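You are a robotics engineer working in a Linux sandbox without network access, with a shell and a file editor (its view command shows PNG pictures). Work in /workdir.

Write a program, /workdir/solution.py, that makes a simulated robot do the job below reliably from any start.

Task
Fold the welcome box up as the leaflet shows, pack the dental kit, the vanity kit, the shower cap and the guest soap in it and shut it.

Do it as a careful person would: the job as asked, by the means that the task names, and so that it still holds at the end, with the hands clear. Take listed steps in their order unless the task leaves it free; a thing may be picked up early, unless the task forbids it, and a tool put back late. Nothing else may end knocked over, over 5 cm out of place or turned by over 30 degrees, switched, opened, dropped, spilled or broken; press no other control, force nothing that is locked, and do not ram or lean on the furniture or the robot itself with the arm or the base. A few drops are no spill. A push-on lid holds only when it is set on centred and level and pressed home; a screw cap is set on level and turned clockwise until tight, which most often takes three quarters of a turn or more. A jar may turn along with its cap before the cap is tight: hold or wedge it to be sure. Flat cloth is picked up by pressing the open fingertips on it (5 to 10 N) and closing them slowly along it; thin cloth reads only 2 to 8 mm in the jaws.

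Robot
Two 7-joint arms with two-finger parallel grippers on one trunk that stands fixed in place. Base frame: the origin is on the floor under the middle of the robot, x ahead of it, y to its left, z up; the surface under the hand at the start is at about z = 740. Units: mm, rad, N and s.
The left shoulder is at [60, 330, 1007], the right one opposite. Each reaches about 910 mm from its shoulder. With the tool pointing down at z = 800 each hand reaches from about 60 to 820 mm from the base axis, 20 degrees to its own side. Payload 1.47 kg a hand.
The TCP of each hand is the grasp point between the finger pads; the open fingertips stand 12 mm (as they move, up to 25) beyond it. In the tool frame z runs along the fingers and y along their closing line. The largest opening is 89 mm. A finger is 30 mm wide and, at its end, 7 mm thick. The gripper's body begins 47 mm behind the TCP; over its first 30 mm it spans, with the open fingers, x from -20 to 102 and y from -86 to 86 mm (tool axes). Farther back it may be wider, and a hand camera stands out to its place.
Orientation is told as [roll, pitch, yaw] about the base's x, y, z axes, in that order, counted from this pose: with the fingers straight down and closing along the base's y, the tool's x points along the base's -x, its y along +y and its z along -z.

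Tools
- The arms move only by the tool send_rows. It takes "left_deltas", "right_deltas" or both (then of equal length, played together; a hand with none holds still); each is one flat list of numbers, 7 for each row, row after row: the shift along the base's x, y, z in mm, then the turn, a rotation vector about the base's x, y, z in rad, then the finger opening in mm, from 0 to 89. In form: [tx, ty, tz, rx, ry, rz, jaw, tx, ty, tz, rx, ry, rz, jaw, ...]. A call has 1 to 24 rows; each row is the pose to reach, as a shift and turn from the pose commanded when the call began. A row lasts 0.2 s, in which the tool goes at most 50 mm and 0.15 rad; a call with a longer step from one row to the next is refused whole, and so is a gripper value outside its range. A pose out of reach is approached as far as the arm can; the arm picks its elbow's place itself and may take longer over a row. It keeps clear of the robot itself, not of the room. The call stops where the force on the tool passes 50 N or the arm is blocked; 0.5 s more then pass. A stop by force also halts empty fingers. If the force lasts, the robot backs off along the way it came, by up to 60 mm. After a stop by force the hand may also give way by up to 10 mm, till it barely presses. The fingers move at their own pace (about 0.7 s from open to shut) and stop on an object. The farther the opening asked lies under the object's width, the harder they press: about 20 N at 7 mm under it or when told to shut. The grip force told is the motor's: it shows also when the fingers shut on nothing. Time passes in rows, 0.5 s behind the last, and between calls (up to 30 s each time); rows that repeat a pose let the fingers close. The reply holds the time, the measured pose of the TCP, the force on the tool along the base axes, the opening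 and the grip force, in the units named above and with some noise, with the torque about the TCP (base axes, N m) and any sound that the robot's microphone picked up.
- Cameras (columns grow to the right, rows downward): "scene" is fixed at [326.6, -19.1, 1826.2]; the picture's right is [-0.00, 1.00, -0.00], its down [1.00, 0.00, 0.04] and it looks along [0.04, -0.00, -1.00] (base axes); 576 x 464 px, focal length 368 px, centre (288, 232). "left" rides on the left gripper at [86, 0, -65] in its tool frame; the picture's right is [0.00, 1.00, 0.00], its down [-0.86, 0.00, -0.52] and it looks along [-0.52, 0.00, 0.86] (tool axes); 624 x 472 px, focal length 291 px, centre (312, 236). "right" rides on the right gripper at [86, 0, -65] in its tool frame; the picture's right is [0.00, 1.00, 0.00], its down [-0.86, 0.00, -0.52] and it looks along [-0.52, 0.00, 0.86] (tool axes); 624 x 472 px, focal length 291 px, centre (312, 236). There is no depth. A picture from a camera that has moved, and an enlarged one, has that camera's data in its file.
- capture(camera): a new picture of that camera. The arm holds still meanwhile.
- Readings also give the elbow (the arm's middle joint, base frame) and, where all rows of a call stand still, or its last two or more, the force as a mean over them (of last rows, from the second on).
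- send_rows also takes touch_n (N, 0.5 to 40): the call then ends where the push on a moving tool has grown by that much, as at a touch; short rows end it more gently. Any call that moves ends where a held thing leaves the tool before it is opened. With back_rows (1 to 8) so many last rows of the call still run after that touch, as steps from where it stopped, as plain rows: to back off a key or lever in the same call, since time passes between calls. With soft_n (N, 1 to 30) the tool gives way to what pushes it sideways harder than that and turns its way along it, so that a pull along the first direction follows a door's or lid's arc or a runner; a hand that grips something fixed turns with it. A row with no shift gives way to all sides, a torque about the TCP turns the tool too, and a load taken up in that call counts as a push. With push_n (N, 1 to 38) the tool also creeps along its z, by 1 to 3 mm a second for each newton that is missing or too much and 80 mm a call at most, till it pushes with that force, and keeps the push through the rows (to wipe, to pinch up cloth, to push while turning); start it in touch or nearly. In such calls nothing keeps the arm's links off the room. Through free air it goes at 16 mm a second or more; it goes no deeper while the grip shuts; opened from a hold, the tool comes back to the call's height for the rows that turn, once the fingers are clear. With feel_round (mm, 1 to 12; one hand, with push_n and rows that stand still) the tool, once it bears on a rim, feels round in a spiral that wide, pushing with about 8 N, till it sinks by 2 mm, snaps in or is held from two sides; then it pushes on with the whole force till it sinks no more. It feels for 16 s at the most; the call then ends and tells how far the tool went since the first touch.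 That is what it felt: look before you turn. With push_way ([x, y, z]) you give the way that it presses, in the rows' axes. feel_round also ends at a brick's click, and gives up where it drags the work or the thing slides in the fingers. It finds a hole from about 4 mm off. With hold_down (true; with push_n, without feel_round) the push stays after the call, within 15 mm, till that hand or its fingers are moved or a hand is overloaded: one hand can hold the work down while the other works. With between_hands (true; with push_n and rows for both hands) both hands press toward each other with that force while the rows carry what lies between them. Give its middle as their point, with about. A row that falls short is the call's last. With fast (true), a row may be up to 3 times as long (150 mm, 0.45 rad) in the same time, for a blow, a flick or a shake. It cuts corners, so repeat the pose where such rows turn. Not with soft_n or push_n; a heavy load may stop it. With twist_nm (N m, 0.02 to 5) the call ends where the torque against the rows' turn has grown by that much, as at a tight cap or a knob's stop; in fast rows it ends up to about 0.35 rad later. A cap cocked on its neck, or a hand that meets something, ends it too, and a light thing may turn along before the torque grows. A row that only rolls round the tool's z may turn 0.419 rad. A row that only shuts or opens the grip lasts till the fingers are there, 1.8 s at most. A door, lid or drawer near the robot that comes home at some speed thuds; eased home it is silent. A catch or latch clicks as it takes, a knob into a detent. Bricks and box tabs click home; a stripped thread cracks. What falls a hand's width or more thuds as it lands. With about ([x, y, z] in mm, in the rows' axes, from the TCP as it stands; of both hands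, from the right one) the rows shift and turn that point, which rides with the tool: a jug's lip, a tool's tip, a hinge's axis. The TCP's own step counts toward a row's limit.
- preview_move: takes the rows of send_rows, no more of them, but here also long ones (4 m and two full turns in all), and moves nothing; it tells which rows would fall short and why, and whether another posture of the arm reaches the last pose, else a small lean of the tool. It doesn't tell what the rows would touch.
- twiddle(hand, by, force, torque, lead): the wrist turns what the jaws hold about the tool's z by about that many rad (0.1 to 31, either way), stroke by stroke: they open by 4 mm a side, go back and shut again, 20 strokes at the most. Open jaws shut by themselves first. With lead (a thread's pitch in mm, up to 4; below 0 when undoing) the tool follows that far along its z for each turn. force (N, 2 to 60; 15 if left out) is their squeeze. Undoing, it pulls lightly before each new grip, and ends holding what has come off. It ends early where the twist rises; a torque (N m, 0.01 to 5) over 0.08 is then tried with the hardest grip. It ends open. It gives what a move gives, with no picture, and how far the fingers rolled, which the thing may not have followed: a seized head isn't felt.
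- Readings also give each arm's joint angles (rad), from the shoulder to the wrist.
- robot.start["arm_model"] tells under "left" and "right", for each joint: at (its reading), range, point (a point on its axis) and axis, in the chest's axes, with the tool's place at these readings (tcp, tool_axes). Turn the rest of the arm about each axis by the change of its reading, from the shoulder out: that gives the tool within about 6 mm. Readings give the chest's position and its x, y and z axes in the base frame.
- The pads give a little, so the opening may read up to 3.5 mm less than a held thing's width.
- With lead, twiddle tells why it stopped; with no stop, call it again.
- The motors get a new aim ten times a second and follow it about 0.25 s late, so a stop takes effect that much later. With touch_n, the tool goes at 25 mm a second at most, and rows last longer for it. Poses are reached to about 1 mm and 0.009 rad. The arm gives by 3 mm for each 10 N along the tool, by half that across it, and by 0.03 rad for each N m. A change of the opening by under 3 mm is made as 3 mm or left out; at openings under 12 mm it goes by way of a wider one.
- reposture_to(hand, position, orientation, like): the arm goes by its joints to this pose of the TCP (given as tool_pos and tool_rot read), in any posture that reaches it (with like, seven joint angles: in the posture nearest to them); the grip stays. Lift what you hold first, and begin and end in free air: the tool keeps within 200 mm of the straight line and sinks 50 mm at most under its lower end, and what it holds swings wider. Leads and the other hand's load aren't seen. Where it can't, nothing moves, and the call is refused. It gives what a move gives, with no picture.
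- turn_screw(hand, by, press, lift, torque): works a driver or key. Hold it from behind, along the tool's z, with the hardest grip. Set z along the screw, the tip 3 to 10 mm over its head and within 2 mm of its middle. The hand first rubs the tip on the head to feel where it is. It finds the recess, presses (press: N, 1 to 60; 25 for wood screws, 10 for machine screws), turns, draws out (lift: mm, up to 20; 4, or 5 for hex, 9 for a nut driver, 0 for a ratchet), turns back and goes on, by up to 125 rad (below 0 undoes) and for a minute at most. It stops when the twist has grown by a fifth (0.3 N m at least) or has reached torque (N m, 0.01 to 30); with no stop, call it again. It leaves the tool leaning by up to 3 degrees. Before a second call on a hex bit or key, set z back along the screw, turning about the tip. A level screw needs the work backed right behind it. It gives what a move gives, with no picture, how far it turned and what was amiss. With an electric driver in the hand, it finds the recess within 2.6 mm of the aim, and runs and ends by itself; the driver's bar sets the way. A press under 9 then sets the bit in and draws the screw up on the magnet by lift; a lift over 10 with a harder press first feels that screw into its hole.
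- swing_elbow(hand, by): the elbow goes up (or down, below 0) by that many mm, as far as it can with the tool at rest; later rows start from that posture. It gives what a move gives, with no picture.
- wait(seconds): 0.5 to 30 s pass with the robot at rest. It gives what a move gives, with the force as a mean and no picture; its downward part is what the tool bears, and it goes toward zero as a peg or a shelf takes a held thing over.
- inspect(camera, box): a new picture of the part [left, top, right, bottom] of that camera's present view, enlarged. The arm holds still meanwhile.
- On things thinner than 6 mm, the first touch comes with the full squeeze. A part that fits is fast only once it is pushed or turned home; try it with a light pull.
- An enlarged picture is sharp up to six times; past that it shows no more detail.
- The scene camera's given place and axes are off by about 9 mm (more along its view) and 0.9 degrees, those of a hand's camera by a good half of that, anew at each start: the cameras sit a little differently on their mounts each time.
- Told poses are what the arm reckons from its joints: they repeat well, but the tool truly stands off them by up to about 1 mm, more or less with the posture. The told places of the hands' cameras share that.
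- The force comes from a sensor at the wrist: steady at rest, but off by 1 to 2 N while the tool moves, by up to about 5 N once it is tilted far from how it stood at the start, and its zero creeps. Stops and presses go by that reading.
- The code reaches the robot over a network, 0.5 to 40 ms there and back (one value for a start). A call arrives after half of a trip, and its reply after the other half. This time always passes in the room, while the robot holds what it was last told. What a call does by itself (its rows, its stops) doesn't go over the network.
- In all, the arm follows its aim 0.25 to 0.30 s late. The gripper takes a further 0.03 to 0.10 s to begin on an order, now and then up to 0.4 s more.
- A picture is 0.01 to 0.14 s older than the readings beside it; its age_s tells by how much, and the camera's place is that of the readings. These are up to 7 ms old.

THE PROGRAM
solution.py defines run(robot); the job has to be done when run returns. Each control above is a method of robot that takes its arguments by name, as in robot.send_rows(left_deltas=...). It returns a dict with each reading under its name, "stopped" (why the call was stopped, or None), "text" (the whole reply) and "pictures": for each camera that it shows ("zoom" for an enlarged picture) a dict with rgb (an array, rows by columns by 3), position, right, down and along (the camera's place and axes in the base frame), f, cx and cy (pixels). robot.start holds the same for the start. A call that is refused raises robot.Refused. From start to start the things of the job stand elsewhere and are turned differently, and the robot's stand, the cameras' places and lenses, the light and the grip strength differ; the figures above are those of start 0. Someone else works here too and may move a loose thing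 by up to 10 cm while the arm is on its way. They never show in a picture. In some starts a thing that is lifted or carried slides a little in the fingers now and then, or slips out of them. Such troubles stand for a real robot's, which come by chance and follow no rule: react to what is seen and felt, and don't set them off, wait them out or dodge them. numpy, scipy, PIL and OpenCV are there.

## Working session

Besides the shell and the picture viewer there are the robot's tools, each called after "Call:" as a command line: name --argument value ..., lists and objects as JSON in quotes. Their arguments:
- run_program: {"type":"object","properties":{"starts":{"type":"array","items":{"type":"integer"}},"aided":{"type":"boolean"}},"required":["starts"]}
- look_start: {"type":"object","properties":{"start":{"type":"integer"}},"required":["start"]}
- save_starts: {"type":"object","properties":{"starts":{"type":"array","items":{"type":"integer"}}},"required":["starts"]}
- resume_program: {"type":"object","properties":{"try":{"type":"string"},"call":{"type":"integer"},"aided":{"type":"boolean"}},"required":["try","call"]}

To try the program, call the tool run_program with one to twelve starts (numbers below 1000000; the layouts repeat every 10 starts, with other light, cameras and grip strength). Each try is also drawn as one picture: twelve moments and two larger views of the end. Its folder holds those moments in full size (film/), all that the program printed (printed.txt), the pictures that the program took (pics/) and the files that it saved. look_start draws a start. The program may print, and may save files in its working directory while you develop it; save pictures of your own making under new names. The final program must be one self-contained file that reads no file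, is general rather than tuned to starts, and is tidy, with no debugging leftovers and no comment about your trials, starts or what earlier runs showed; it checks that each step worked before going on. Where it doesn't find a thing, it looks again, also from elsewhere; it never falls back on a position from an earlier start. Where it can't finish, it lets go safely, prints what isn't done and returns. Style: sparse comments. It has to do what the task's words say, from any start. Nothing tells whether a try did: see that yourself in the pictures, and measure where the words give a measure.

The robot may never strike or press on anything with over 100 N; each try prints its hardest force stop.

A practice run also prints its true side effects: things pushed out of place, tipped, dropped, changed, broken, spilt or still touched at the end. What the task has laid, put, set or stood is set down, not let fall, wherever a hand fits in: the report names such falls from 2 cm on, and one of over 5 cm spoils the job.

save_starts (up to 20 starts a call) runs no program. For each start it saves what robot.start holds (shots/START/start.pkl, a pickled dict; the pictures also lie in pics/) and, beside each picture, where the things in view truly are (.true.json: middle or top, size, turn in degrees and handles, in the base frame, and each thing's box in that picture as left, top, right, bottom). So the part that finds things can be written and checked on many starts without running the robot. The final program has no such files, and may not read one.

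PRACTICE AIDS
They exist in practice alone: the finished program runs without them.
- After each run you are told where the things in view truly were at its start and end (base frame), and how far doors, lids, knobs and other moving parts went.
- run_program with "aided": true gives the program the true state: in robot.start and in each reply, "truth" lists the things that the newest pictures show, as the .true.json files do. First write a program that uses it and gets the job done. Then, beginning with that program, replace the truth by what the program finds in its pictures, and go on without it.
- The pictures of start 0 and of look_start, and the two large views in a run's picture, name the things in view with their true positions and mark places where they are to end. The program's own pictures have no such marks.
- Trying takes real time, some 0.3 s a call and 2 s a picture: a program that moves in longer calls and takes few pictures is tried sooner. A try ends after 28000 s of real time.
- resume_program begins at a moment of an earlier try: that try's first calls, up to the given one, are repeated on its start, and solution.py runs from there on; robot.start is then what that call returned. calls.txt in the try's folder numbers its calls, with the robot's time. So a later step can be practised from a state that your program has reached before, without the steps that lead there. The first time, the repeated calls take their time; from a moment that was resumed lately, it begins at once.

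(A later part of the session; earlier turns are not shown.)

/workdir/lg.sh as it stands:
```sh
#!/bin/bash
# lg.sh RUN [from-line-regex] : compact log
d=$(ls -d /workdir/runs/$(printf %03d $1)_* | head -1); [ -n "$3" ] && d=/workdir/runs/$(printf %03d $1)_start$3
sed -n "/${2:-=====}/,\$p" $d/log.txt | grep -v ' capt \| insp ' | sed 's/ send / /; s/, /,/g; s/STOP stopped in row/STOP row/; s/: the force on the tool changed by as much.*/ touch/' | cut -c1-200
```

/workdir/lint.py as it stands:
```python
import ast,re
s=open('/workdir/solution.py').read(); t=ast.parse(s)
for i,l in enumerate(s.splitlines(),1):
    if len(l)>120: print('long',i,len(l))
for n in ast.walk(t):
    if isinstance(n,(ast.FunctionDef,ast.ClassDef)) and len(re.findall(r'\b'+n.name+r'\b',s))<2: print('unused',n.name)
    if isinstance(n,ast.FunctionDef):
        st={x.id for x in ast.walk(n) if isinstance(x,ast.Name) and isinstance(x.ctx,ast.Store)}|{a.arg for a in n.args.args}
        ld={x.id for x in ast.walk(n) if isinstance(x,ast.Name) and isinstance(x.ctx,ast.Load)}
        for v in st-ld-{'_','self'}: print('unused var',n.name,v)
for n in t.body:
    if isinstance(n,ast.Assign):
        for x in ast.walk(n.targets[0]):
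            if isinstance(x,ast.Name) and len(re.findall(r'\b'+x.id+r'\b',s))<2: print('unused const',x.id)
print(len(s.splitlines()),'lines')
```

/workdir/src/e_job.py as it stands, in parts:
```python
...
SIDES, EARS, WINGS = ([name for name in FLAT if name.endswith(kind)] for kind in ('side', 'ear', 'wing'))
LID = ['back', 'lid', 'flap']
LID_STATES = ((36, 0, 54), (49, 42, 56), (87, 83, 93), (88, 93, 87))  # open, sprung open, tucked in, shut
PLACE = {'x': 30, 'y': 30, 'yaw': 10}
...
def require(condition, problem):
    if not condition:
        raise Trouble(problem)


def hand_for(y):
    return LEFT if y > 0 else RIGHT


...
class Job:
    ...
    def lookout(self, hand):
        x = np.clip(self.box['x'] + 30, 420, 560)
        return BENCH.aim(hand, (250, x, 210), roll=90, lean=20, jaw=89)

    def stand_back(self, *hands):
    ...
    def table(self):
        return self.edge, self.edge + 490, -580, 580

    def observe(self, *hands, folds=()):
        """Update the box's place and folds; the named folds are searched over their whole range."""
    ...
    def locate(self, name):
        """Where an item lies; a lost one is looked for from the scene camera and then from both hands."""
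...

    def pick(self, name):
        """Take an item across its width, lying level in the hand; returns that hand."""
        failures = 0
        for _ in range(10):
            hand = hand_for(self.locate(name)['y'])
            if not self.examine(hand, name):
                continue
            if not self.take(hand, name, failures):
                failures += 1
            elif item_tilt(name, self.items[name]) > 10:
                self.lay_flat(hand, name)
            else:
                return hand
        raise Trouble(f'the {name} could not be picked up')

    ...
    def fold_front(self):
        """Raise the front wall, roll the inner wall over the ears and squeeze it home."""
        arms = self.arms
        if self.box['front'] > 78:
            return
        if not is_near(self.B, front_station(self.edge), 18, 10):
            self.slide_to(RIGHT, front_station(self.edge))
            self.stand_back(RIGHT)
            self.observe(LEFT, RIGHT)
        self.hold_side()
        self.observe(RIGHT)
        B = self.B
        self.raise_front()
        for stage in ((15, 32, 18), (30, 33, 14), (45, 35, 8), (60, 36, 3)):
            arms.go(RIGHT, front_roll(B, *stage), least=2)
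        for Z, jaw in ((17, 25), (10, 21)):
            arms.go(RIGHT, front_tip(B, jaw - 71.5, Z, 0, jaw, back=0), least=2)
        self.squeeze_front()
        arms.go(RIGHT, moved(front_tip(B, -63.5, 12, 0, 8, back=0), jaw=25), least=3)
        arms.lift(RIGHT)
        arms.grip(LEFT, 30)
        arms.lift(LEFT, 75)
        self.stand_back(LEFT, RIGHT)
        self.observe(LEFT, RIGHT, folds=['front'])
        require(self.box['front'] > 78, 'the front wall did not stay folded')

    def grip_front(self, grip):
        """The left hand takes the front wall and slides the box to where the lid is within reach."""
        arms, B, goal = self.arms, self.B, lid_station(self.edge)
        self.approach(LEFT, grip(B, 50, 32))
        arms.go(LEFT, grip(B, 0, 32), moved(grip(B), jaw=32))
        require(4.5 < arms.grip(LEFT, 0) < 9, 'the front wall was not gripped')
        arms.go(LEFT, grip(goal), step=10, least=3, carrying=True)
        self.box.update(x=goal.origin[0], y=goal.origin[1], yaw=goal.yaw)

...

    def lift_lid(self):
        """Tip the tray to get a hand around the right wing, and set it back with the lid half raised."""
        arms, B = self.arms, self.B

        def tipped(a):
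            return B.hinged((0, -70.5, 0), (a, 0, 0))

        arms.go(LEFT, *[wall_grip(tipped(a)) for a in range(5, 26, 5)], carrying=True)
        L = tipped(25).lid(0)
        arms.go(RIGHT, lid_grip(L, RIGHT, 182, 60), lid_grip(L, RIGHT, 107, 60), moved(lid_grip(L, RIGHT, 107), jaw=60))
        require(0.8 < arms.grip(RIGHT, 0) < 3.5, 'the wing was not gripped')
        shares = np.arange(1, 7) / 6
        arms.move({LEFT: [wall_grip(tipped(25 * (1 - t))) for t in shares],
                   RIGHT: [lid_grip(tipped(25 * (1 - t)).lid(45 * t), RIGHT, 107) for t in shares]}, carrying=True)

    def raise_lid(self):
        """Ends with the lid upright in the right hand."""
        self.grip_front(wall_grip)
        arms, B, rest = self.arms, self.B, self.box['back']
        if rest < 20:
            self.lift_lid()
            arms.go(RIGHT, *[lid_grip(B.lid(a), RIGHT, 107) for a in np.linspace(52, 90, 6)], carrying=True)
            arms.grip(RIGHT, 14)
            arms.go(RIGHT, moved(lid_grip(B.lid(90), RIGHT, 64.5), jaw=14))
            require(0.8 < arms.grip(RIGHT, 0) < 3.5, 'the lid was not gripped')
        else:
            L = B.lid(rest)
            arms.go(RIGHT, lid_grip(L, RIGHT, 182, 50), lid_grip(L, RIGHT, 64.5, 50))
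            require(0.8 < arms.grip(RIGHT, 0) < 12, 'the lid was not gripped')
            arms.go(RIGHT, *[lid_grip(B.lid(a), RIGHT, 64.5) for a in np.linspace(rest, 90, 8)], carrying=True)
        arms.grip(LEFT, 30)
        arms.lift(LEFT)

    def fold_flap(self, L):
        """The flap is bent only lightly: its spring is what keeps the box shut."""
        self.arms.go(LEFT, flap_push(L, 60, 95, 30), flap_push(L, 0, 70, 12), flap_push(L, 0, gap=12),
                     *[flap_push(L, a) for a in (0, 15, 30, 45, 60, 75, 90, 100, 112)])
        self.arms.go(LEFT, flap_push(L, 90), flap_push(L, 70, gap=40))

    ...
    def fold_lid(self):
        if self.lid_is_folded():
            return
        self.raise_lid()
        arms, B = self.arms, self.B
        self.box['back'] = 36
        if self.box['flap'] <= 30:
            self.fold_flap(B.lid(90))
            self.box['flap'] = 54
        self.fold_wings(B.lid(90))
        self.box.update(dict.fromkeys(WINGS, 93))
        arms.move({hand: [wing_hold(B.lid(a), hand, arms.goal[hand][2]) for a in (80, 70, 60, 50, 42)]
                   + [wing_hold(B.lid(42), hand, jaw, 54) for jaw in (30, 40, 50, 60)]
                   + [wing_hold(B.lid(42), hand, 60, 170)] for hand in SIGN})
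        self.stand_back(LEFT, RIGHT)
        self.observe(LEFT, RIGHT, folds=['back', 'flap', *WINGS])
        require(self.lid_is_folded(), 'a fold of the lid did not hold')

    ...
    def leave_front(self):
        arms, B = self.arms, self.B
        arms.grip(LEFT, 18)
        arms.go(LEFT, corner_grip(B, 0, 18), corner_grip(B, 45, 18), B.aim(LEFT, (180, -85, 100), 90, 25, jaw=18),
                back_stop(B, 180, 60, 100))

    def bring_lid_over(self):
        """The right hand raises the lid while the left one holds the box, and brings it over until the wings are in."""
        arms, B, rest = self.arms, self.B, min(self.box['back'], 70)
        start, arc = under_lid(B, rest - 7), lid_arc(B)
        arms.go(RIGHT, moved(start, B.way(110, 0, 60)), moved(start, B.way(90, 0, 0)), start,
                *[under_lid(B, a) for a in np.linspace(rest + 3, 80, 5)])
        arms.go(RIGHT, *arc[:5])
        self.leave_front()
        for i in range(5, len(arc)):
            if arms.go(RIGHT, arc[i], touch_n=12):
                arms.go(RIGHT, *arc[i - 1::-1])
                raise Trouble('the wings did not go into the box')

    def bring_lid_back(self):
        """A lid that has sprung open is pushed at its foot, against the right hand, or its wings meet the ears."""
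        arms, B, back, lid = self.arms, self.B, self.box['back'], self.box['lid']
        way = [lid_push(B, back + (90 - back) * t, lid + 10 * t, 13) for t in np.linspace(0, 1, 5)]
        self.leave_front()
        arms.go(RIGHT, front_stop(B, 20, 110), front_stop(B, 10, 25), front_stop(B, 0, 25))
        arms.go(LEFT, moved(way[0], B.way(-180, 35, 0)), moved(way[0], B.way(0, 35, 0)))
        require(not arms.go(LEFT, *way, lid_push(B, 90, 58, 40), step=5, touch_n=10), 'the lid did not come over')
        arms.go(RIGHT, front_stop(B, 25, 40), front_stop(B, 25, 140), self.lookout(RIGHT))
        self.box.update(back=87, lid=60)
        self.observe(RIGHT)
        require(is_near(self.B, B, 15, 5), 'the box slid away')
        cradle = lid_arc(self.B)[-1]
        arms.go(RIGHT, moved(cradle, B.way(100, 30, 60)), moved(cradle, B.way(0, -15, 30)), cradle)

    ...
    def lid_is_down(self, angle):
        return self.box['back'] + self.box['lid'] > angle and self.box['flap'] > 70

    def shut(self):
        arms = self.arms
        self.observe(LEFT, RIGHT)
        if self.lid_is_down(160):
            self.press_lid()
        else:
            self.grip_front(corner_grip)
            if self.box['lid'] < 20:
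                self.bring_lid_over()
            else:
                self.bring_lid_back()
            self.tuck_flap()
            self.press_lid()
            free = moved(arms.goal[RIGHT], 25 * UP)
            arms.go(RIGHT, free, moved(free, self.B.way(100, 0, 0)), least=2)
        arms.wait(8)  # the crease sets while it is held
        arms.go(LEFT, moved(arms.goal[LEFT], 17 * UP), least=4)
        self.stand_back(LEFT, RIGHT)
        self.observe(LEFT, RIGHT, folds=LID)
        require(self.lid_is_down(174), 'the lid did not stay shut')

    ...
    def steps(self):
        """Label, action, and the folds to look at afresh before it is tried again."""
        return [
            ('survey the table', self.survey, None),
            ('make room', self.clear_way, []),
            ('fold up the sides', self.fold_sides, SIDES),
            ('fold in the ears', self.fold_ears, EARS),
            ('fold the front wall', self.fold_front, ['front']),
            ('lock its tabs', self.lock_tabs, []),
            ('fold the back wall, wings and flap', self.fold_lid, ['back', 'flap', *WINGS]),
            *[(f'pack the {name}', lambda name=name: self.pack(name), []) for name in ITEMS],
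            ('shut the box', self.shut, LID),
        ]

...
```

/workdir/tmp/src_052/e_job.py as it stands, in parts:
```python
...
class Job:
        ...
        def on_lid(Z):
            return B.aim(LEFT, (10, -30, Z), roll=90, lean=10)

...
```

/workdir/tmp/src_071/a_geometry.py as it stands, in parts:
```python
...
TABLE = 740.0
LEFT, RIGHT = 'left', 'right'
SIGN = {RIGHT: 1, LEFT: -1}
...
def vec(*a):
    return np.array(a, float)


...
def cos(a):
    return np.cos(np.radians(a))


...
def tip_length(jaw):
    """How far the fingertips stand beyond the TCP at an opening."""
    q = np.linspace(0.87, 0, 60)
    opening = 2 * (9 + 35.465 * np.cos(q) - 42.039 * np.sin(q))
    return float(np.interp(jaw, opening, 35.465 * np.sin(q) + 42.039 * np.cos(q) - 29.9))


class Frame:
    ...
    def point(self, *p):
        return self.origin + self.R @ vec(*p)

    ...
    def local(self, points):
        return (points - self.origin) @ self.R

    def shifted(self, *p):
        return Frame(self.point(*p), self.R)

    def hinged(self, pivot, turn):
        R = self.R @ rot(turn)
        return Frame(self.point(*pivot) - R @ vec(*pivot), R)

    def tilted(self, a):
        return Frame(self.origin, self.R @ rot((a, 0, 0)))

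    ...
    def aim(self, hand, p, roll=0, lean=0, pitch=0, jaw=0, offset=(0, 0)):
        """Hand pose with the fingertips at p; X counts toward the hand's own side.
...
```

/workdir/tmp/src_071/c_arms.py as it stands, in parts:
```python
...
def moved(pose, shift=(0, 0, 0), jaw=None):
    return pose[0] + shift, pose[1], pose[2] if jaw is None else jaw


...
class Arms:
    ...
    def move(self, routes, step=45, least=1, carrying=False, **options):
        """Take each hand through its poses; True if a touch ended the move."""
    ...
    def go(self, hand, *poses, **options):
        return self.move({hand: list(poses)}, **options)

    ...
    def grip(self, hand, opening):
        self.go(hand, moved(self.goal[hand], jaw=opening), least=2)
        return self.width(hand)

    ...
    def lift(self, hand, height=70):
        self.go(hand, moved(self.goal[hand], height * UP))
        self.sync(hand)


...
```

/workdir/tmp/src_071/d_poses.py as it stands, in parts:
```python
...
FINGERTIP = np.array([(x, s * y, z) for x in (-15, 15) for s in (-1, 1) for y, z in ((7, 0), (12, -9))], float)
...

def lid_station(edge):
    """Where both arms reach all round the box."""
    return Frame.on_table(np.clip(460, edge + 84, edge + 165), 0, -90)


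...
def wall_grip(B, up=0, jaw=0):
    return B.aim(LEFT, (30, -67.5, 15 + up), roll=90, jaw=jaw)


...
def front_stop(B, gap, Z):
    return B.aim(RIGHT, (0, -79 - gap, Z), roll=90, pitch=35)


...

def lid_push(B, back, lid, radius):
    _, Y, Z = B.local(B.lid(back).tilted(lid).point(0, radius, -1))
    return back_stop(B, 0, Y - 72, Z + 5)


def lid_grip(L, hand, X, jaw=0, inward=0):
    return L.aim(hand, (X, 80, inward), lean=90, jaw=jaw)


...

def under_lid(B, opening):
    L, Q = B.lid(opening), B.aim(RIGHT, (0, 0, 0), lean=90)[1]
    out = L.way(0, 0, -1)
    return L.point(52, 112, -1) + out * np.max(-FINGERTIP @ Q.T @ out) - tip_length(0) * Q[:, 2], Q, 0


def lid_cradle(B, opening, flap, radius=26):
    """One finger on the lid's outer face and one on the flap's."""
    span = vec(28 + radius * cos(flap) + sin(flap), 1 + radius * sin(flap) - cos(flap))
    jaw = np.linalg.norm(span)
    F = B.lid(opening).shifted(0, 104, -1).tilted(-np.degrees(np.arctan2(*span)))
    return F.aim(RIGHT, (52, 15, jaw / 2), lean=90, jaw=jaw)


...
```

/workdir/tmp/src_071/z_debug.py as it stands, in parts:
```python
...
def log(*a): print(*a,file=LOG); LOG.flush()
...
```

```bash
cd /workdir && for d in runs/055_* runs/061_* runs/072_start114; do python3 - $d <<'E'
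import sys,re,numpy as np
L=[l for l in open(sys.argv[1]+'/log.txt') if ' send ' in l and('lift_lid' in l or 'raise_lid' in l)]
F=lambda l:[np.array(eval(x)) for x in re.findall(r'F=(\[[^\]]*\])',l)]
i=[k for k,l in enumerate(L) if len(F(l))==2]
if i:
    i=i[0]; z=F(L[i-2])[0]
    print(sys.argv[1][5:],'grip',(F(L[i-1])[0]-z).round(1),'45:',(F(L[i])[0]-z).round(1),'L',F(L[i])[1],'90:',(F(L[i+1])[0]-z).round(1),'regrip',(F(L[i+4])[0]-z).round(1),[re.findall(r'(?:lid|bac)=\S+',l) for l in L[i:i+5]])
E
done
```

```text
055_start30 grip [ 0.4 -0.7 -0.2] 45: [ 1.1 -1.4 -0.1] L [-1.1  1.9  5.8] 90: [ 1.5 -0.8  0.1] regrip [ 0.9 -2.6  0.1] [['lid=4'], ['lid=2'], ['lid=4'], [], ['lid=2']]
055_start31 grip [ 0.2 -0.3  0. ] 45: [ 1.4 -0.7  0. ] L [-3.8  2.5  6.3] 90: [ 1.1 -0.9  0.3] regrip [ 0.9 -3.   0.5] [['lid=4'], [], [], ['lid=6'], ['lid=1']]
055_start32 grip [0.2 0.  0. ] 45: [ 2.2 -0.6  0.1] L [-1.5  0.2  1.2] 90: [ 1.4 -1.1  2.9] regrip [ 0.7 -2.8  0.2] [['lid=4'], [], [], [], ['lid=1']]
055_start33 grip [0.2 0.3 0.1] 45: [1.9 0.1 0.2] L [-1.5  0.8  4. ] 90: [1.1 0.5 0.2] regrip [ 0.6 -1.2  1.5] [['lid=3'], [], ['lid=5'], [], ['lid=1']]
055_start34 grip [ 0.3 -0.3 -0.3] 45: [ 2.3 -1.1 -0.1] L [-0.7  0.8  3.9] 90: [ 1.   0.9 -0.3] regrip [ 1.  -3.   0.4] [['lid=2'], [], ['lid=5'], [], ['lid=-1']]
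055_start36 grip [0.  0.2 0. ] 45: [1.8 0.2 0. ] L [-1.9  0.1  0.3] 90: [1.1 0.2 0. ] regrip [1.  0.1 0. ] [['lid=4'], ['lid=1'], ['lid=5'], [], ['lid=1']]
055_start39 grip [0.1 0.1 0. ] 45: [ 2.2 -0.2  0. ] L [-2.4  1.3  1.1] 90: [ 1.  -0.4  0.1] regrip [ 1.3 -1.9  0.4] [['lid=3'], [], ['lid=5'], [], ['lid=0']]
061_start48 grip [ 0.5 -0.8  0.4] 45: [ 2.1 -1.1  0.7] L [-2.1  1.9  3.5] 90: [ 1.2 -1.6  3.5] regrip [ 0.7 -3.6  0.2] [['lid=5'], ['lid=3'], ['lid=5'], [], ['lid=0']]
061_start50 grip [0.  0.4 0.1] 45: [ 1.8 -0.5  0.7] L [-1.2 -0.3  3.7] 90: [ 1.2 -1.  -0.2] regrip [ 1.6 -2.7  0.4] [[], [], ['lid=5'], [], ['lid=0']]
061_start52 grip [-0.2  0.2 -0.1] 45: [1.4 0.  0.2] L [-1.4  0.5  0.6] 90: [1.1 0.2 0.5] regrip [ 0.6 -2.   0.4] [['lid=3'], ['lid=1'], ['lid=4'], [], ['lid=1']]
061_start55 grip [-0.2  0.2 -0.3] 45: [ 2.  -0.4 -0.1] L [-2.8  1.2  4. ] 90: [1.2 0.2 2.7] regrip [ 1.7 -2.2 -0.5] [['lid=3'], [], ['lid=5'], [], ['lid=0']]
072_start114 grip [0.5 0.1 0. ] 45: [ 2.3 -0.5  0.1] L [-2.   0.4  4.7] 90: [1.4 0.3 1.8] regrip [ 1.5 -2.4  0.2] [['lid=4'], ['lid=1'], ['lid=4'], ['lid=6'], ['lid=-1']]
```

```bash
cd /workdir && ./lg.sh 72 '===== 6' 114 | sed 's/ j7.*//' | head -14 | cut -c1-190
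```

```text
===== 6 fold the back wall,wings and flap call 214
215 342.2 grip_front/approach |l [362,28,829] F=[0.2,-0.8,0.9] w=31.6  BOX=[429.8,-2.0,-90.0] -0.2/0.1/None
   OBS [429.7,-1.8,-90.3] err [-0.1,0.2,-0.3] 
218 343.9 raise_lid/grip_front |l [364,28,779] F=[0.0,-0.5,1.0] w=31.6  BOX=[429.8,-2.0,-90.0] -0.2/0.1/None
219 345.3 grip_front/grip |l [364,28,779] F=[0.1,-0.2,1.0] w=6.5 g=22.4  BOX=[430.8,-2.0,-90.2] 0.0/0.0/None
220 346.5 raise_lid/grip_front |l [373,30,779] F=[-0.4,-0.3,0.8] w=6.5 g=22.8  BOX=[440.4,0.0,-89.8] 0.0/0.0/None
221 348.4 raise_lid/lift_lid |l [356,30,777] F=[0.1,-0.3,0.6] w=6.5 g=22.4 bac=-3 BOX=[433.4,0.2,-90.3] -2.7/None/None
222 353.1 raise_lid/lift_lid |r [615,-131,855] F=[0.3,0.4,-0.3] w=59.5  BOX=[434.9,0.1,-90.4] None/-1.1/None
223 354.7 lift_lid/grip |r [615,-132,855] F=[0.8,0.5,-0.3] w=1.9 g=19.5  BOX=[434.9,-0.1,-90.3] None/-0.8/None
224 356.5 raise_lid/lift_lid |r [603,-132,834] F=[2.6,-0.1,-0.2] w=1.9 g=19.2 |l [372,29,780] F=[-2.0,0.4,4.7] w=6.5 g=23.2 lid=4 BOX=[439.4,-0.1,-90.2] None/3.5/None
225 358.3 fold_lid/raise_lid |r [510,-132,872] F=[1.7,0.7,1.5] w=1.9 g=18.8 lid=1 BOX=[439.9,-0.2,-90.5] None/1.0/None
226 359.5 raise_lid/grip |r [510,-132,872] F=[0.8,0.6,0.0] w=13.9 lid=4 BOX=[440.4,0.1,-90.4] None/4.4/None
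227 360.2 fold_lid/raise_lid |r [510,-90,872] F=[1.1,-1.6,-0.2] w=13.9 lid=6 BOX=[440.9,1.0,-90.0] None/5.5/0.0
228 361.4 raise_lid/grip |r [510,-90,872] F=[1.8,-2.0,-0.1] w=2.5 g=19.9 lid=-1 RW=-6 BOX=[439.9,1.0,-90.0] None/-0.6/0.0
```

```bash
cd /workdir && python3 - <<'E'
p='src/e_job.py'; s=open(p).read()
def rep(a,b):
    global s
    assert s.count(a)==1,(a,s.count(a)); s=s.replace(a,b)
rep("LID_STATES = ((36, 0, 54), (49, 42, 56), (87, 83, 93), (88, 93, 87))  # open, sprung open, tucked in, shut",
    "LID_STATES = ((20, 0), (36, 0), (28, 20), (49, 42), (87, 83, 93), (88, 93, 87))  # from wide open to shut")
rep('''    def pick(self, name):''','''    def keep_lid_off(self, item):
        """Slide the box aside if its raised lid is in the way of a hand over the item."""
        X, Y, _ = self.B.local(vec(item['x'], item['y'], TABLE))
        y = np.clip(self.box['y'] + np.copysign(210, X) - X, -80, 80)
        if self.box['back'] > 10 and Y > 50 and 100 < abs(X) < 190 and abs(y - self.box['y']) > 15:
            self.stand_back(LEFT, RIGHT)
            self.grip_front(wall_grip, y)
            self.arms.grip(LEFT, 25)
            self.stand_back(LEFT)
            self.observe(LEFT, RIGHT)

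    def pick(self, name):''')
rep('''            hand = hand_for(self.locate(name)['y'])
''','''            hand = hand_for(self.locate(name)['y'])
            self.keep_lid_off(self.items[name])
''')
rep("def grip_front(self, grip):","def grip_front(self, grip, y=0):")
rep("lid_station(self.edge)","lid_station(self.edge, y)")
old=s[s.index("    def lift_lid"):s.index("    def fold_flap")]
new='''    def lift_lid(self):
        """Tip the tray to get a hand around the right wing, and set it back while the lid is raised."""
        arms, B, back = self.arms, self.B, self.box['back']

        def tipped(a):
            return B.hinged((0, -70.5, 0), (a, 0, 0))

        def pull(tray, a):
            """Taut and leaning back, so that the back wall's crease gives and not the lid's."""
            return lid_grip(tray.lid(a).tilted(-5).shifted(0, 2, 0), RIGHT, 107)

        arms.go(LEFT, *[wall_grip(tipped(a)) for a in range(5, 26, 5)], carrying=True)
        L = tipped(25).lid(back).tilted(self.box['lid'])
        arms.go(RIGHT, lid_grip(L, RIGHT, 182, 60), lid_grip(L, RIGHT, 107, 60), moved(lid_grip(L, RIGHT, 107), jaw=60))
        require(0.8 < arms.grip(RIGHT, 0) < 3.5, 'the wing was not gripped')
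        shares = np.arange(1, 7) / 6
        arms.move({LEFT: [wall_grip(tipped(25 * (1 - t))) for t in shares],
                   RIGHT: [pull(tipped(25 * (1 - t)), back + (45 - back) * t) for t in shares]}, least=2, carrying=True)
        arms.go(RIGHT, *[pull(B, a) for a in range(52, 85, 8)], lid_grip(B.lid(90), RIGHT, 107), carrying=True)

    def raise_lid(self):
        """Ends with the lid upright in the right hand."""
        self.grip_front(wall_grip)
        arms, B, back, lid = self.arms, self.B, self.box['back'], self.box['lid']
        if back + 0.6 * lid < 30:
            self.lift_lid()
            arms.grip(RIGHT, 14)
            arms.go(RIGHT, moved(lid_grip(B.lid(90), RIGHT, 64.5), jaw=14))
            require(0.8 < arms.grip(RIGHT, 0) < 3.5, 'the lid was not gripped')
        else:
            way = [B.lid(back + (90 - back) * t).tilted(lid * (1 - t)) for t in np.linspace(0, 1, 8)]
            arms.go(RIGHT, lid_grip(way[0], RIGHT, 182, 50), lid_grip(way[0], RIGHT, 64.5, 50))
            require(0.8 < arms.grip(RIGHT, 0) < 12, 'the lid was not gripped')
            arms.go(RIGHT, *[lid_grip(L, RIGHT, 64.5) for L in way], carrying=True)
        arms.grip(LEFT, 30)
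        arms.lift(LEFT)

'''
s=s.replace(old,new)
rep("self.observe(LEFT, RIGHT, folds=['back', 'flap', *WINGS])","self.observe(LEFT, RIGHT, folds=LID + WINGS)")
rep("self.fold_lid, ['back', 'flap', *WINGS])","self.fold_lid, LID + WINGS)")
rep("rest = self.arms, self.B, min(self.box['back'], 70)","rest = self.arms, self.B, min(self.box['back'] + 0.7 * self.box['lid'], 70)")
old=s[s.index("    def bring_lid_back"):s.index("        self.box.update(back=87, lid=60)")]
new='''    def bring_lid_back(self):
        """A lid whose crease is bent is pushed at its foot, against the right hand, or its wings meet the ears."""
        arms, B, back, lid = self.arms, self.B, self.box['back'], self.box['lid']
        way = [lid_push(B, back + (90 - back) * t, lid + 10 * t, 13) for t in np.linspace(0, 1, 5)]
        gap = 25 + 100 * max(cos(back + lid), 0)
        self.leave_front()
        arms.go(RIGHT, front_stop(B, 20, 110), front_stop(B, 10, 25), front_stop(B, 0, 25))
        arms.go(LEFT, *[moved(way[0], B.way(X, gap, Z)) for X, Z in ((-110, 60), (-80, 0), (0, 0))])
        require(not arms.go(LEFT, *way, lid_push(B, 90, 58, 40), step=5, touch_n=10), 'the lid did not come over')
        arms.go(RIGHT, front_stop(B, 25, 40), front_stop(B, 25, 140), self.lookout(RIGHT))
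'''
s=s.replace(old,new)
rep('''        self.observe(LEFT, RIGHT)
        if self.lid_is_down(160):''','''        self.observe(LEFT, RIGHT, folds=LID)
        if self.lid_is_down(160):''')
rep("if self.box['lid'] < 20:","if self.box['lid'] < 10 or self.box['back'] + self.box['lid'] < 38:")
rep("('shut the box', self.shut, LID)","('shut the box', self.shut, None)")
open(p,'w').write(s)

p='src/d_poses.py'; s=open(p).read()
rep("def lid_station(edge):","def lid_station(edge, y):")
rep("edge + 165), 0, -90)","edge + 165), y, -90)")
rep("(0, -79 - gap, Z)","(-60, -79 - gap, Z)")
s=s.replace(s[s.index("def lid_push"):s.index("def lid_grip")],"")
old=s[s.index("def under_lid"):s.index("def lid_cradle")]
new='''def on_lid(B, L, hand, X, radius, lean, gap=0):
    """The shut hand, reaching in from its own side, with the fingertips on the lid's outer face."""
    Q, out = B.aim(hand, (0, 0, 0), lean=lean)[1], L.way(0, 0, -1)
    tip = L.point(SIGN[hand] * X, radius, -1 - gap - np.max(-FINGERTIP @ Q.T @ out))
    tip[2] = max(tip[2], TABLE + 10)
    return tip - tip_length(0) * Q[:, 2], Q, 0


def under_lid(B, opening):
    """Under a low lid the hand comes in steeply, to keep clear of the table."""
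    low = np.interp(opening, [15, 29], [1, 0])
    return on_lid(B, B.lid(opening), RIGHT, 52 + 26 * low, 112, 90 - 45 * low, 18 * low)


def lid_push(B, back, lid, radius):
    return on_lid(B, B.lid(back).tilted(lid), LEFT, 50, radius + 15 * cos(back + lid) + 5, 50)


'''
s=s.replace(old,new)
open(p,'w').write(s)
E
./build.py final; python3 lint.py; cat tv.py | head -30; cat reach.py | head -40
```

```text
unused run
1646 lines
import json,pickle,glob,sys
from PIL import Image
exec(''.join(open(f).read() for f in sorted(glob.glob('/workdir/src/[a-y]_*.py'))))
def rundir(n,s=None): return sorted(glob.glob(f'/workdir/runs/{n:03d}_start{"*" if s is None else s}'))[0]
def loadpic(d,name,mounts):
    j=json.load(open(f'{d}/pics/{name}.json')); rgb=np.array(Image.open(f'{d}/pics/{name}.png').convert('RGB'))
    cam=name.split('_')[1]; cam='scene' if cam=='zoom' else cam
    return View({**j,'rgb':rgb},cam,mounts)
import glob, numpy as np, traceback, collections, sys
src=''.join(open(f).read() for f in sorted(glob.glob('/workdir/src/[a-y]_*.py')))
G={}; exec(src,G); globals().update(G)
SH={'left':vec(60,330,1007),'right':vec(60,-330,1007)}
def wrist(h,P,Q):
    z=Q[:,2]; c=P-247*z; d=SH[h]-c; return c+76*unit(d-z*(d@z))
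REC=[]
class FA(Arms):
    def __init__(s):
        s.goal={h:BENCH.aim(h,(250,500,210),roll=90,lean=20,jaw=89) for h in SIGN}; s.clicks=2; s.reply={}
    def call(s,*a,**k): return {}
    def pose(s,h): return s.goal[h][:2]
    def width(s,h): return min(s.goal[h][2],7)
    def unwind(s,h): pass
    def send(s,rows,**o):
        fr=[f for f in traceback.extract_stack() if f.filename=='<string>' and f.name not in('move','go','travel','grip','lift','bear_down','stand_back','<lambda>','carry')]
        for h,ps in rows.items():
            for p in ps: REC.append((fr[-1].name,fr[-1].lineno,h,p))
            s.goal[h]=ps[-1]
        return ''
G['require']=lambda *a:None
def job(x,y,yaw,edge=377,**folds):
    j=Job.__new__(Job); j.arms=FA(); j.box={**FLAT,'x':x,'y':y,'yaw':yaw,**folds}; j.edge=edge; j.edge_slope=0; j.items={}; j.held={}; j.holder=None
    j.approach=lambda h,p:j.arms.travel({h:p},850); j.observe=lambda *a,**k:j.box
    return j
def report(lim=70):
    out=collections.OrderedDict()
    for n,l,h,p in REC:
        w=wrist(h,p[0],p[1]); d=np.linalg.norm(w-SH[h]); k=(n,l,h[0]); o=out.setdefault(k,[999,999,999])
        o[0]=min(o[0],649-d); o[1]=min(o[1],d); o[2]=min(o[2],np.hypot(*(w-SH[h])[:2]))
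    REC.clear()
    return ' '.join(f"{n}:{l}{h}[{'far%d'%o[0] if o[0]<lim else 'near%d'%o[2]}]" for (n,l,h),o in out.items() if o[0]<lim or o[2]<215)
if __name__=='__main__':
    for x,y,yaw in ((420,0,-90),(420,20,-97),(455,0,-90),(490,0,-90),(497,25,-82),(497,-25,-98),(520,0,-90)):
        print('BOX',x,y,yaw)
        j=job(x,y,yaw); j.slide_to=lambda *a:None; j.holder=RIGHT; j.fold_ears(); j.fold_front(); j.lock_tabs(); print('  tray',report())
        j.fold_lid(); print('  lid',report())
        j.box['back']=34; j.shut(); print('  shut',report())
```

```bash
cd /workdir && ls && wc -l src/*.py
```

```text
__pycache__
build.py
exp
fl.sh
kin.py
lg.sh
lint.py
mk.sh
mont.py
pics
pm.py
reach.py
runs
shots
sl.sh
solution.py
src
start0
t_cal.py
t_col.py
t_dent.py
t_edge.py
t_item.py
t_res.py
tmp
tv.py
vis.py
  201 src/a_geometry.py
  301 src/b_vision.py
  191 src/c_arms.py
  179 src/d_poses.py
  774 src/e_job.py
   81 src/z_debug.py
 1727 total
```

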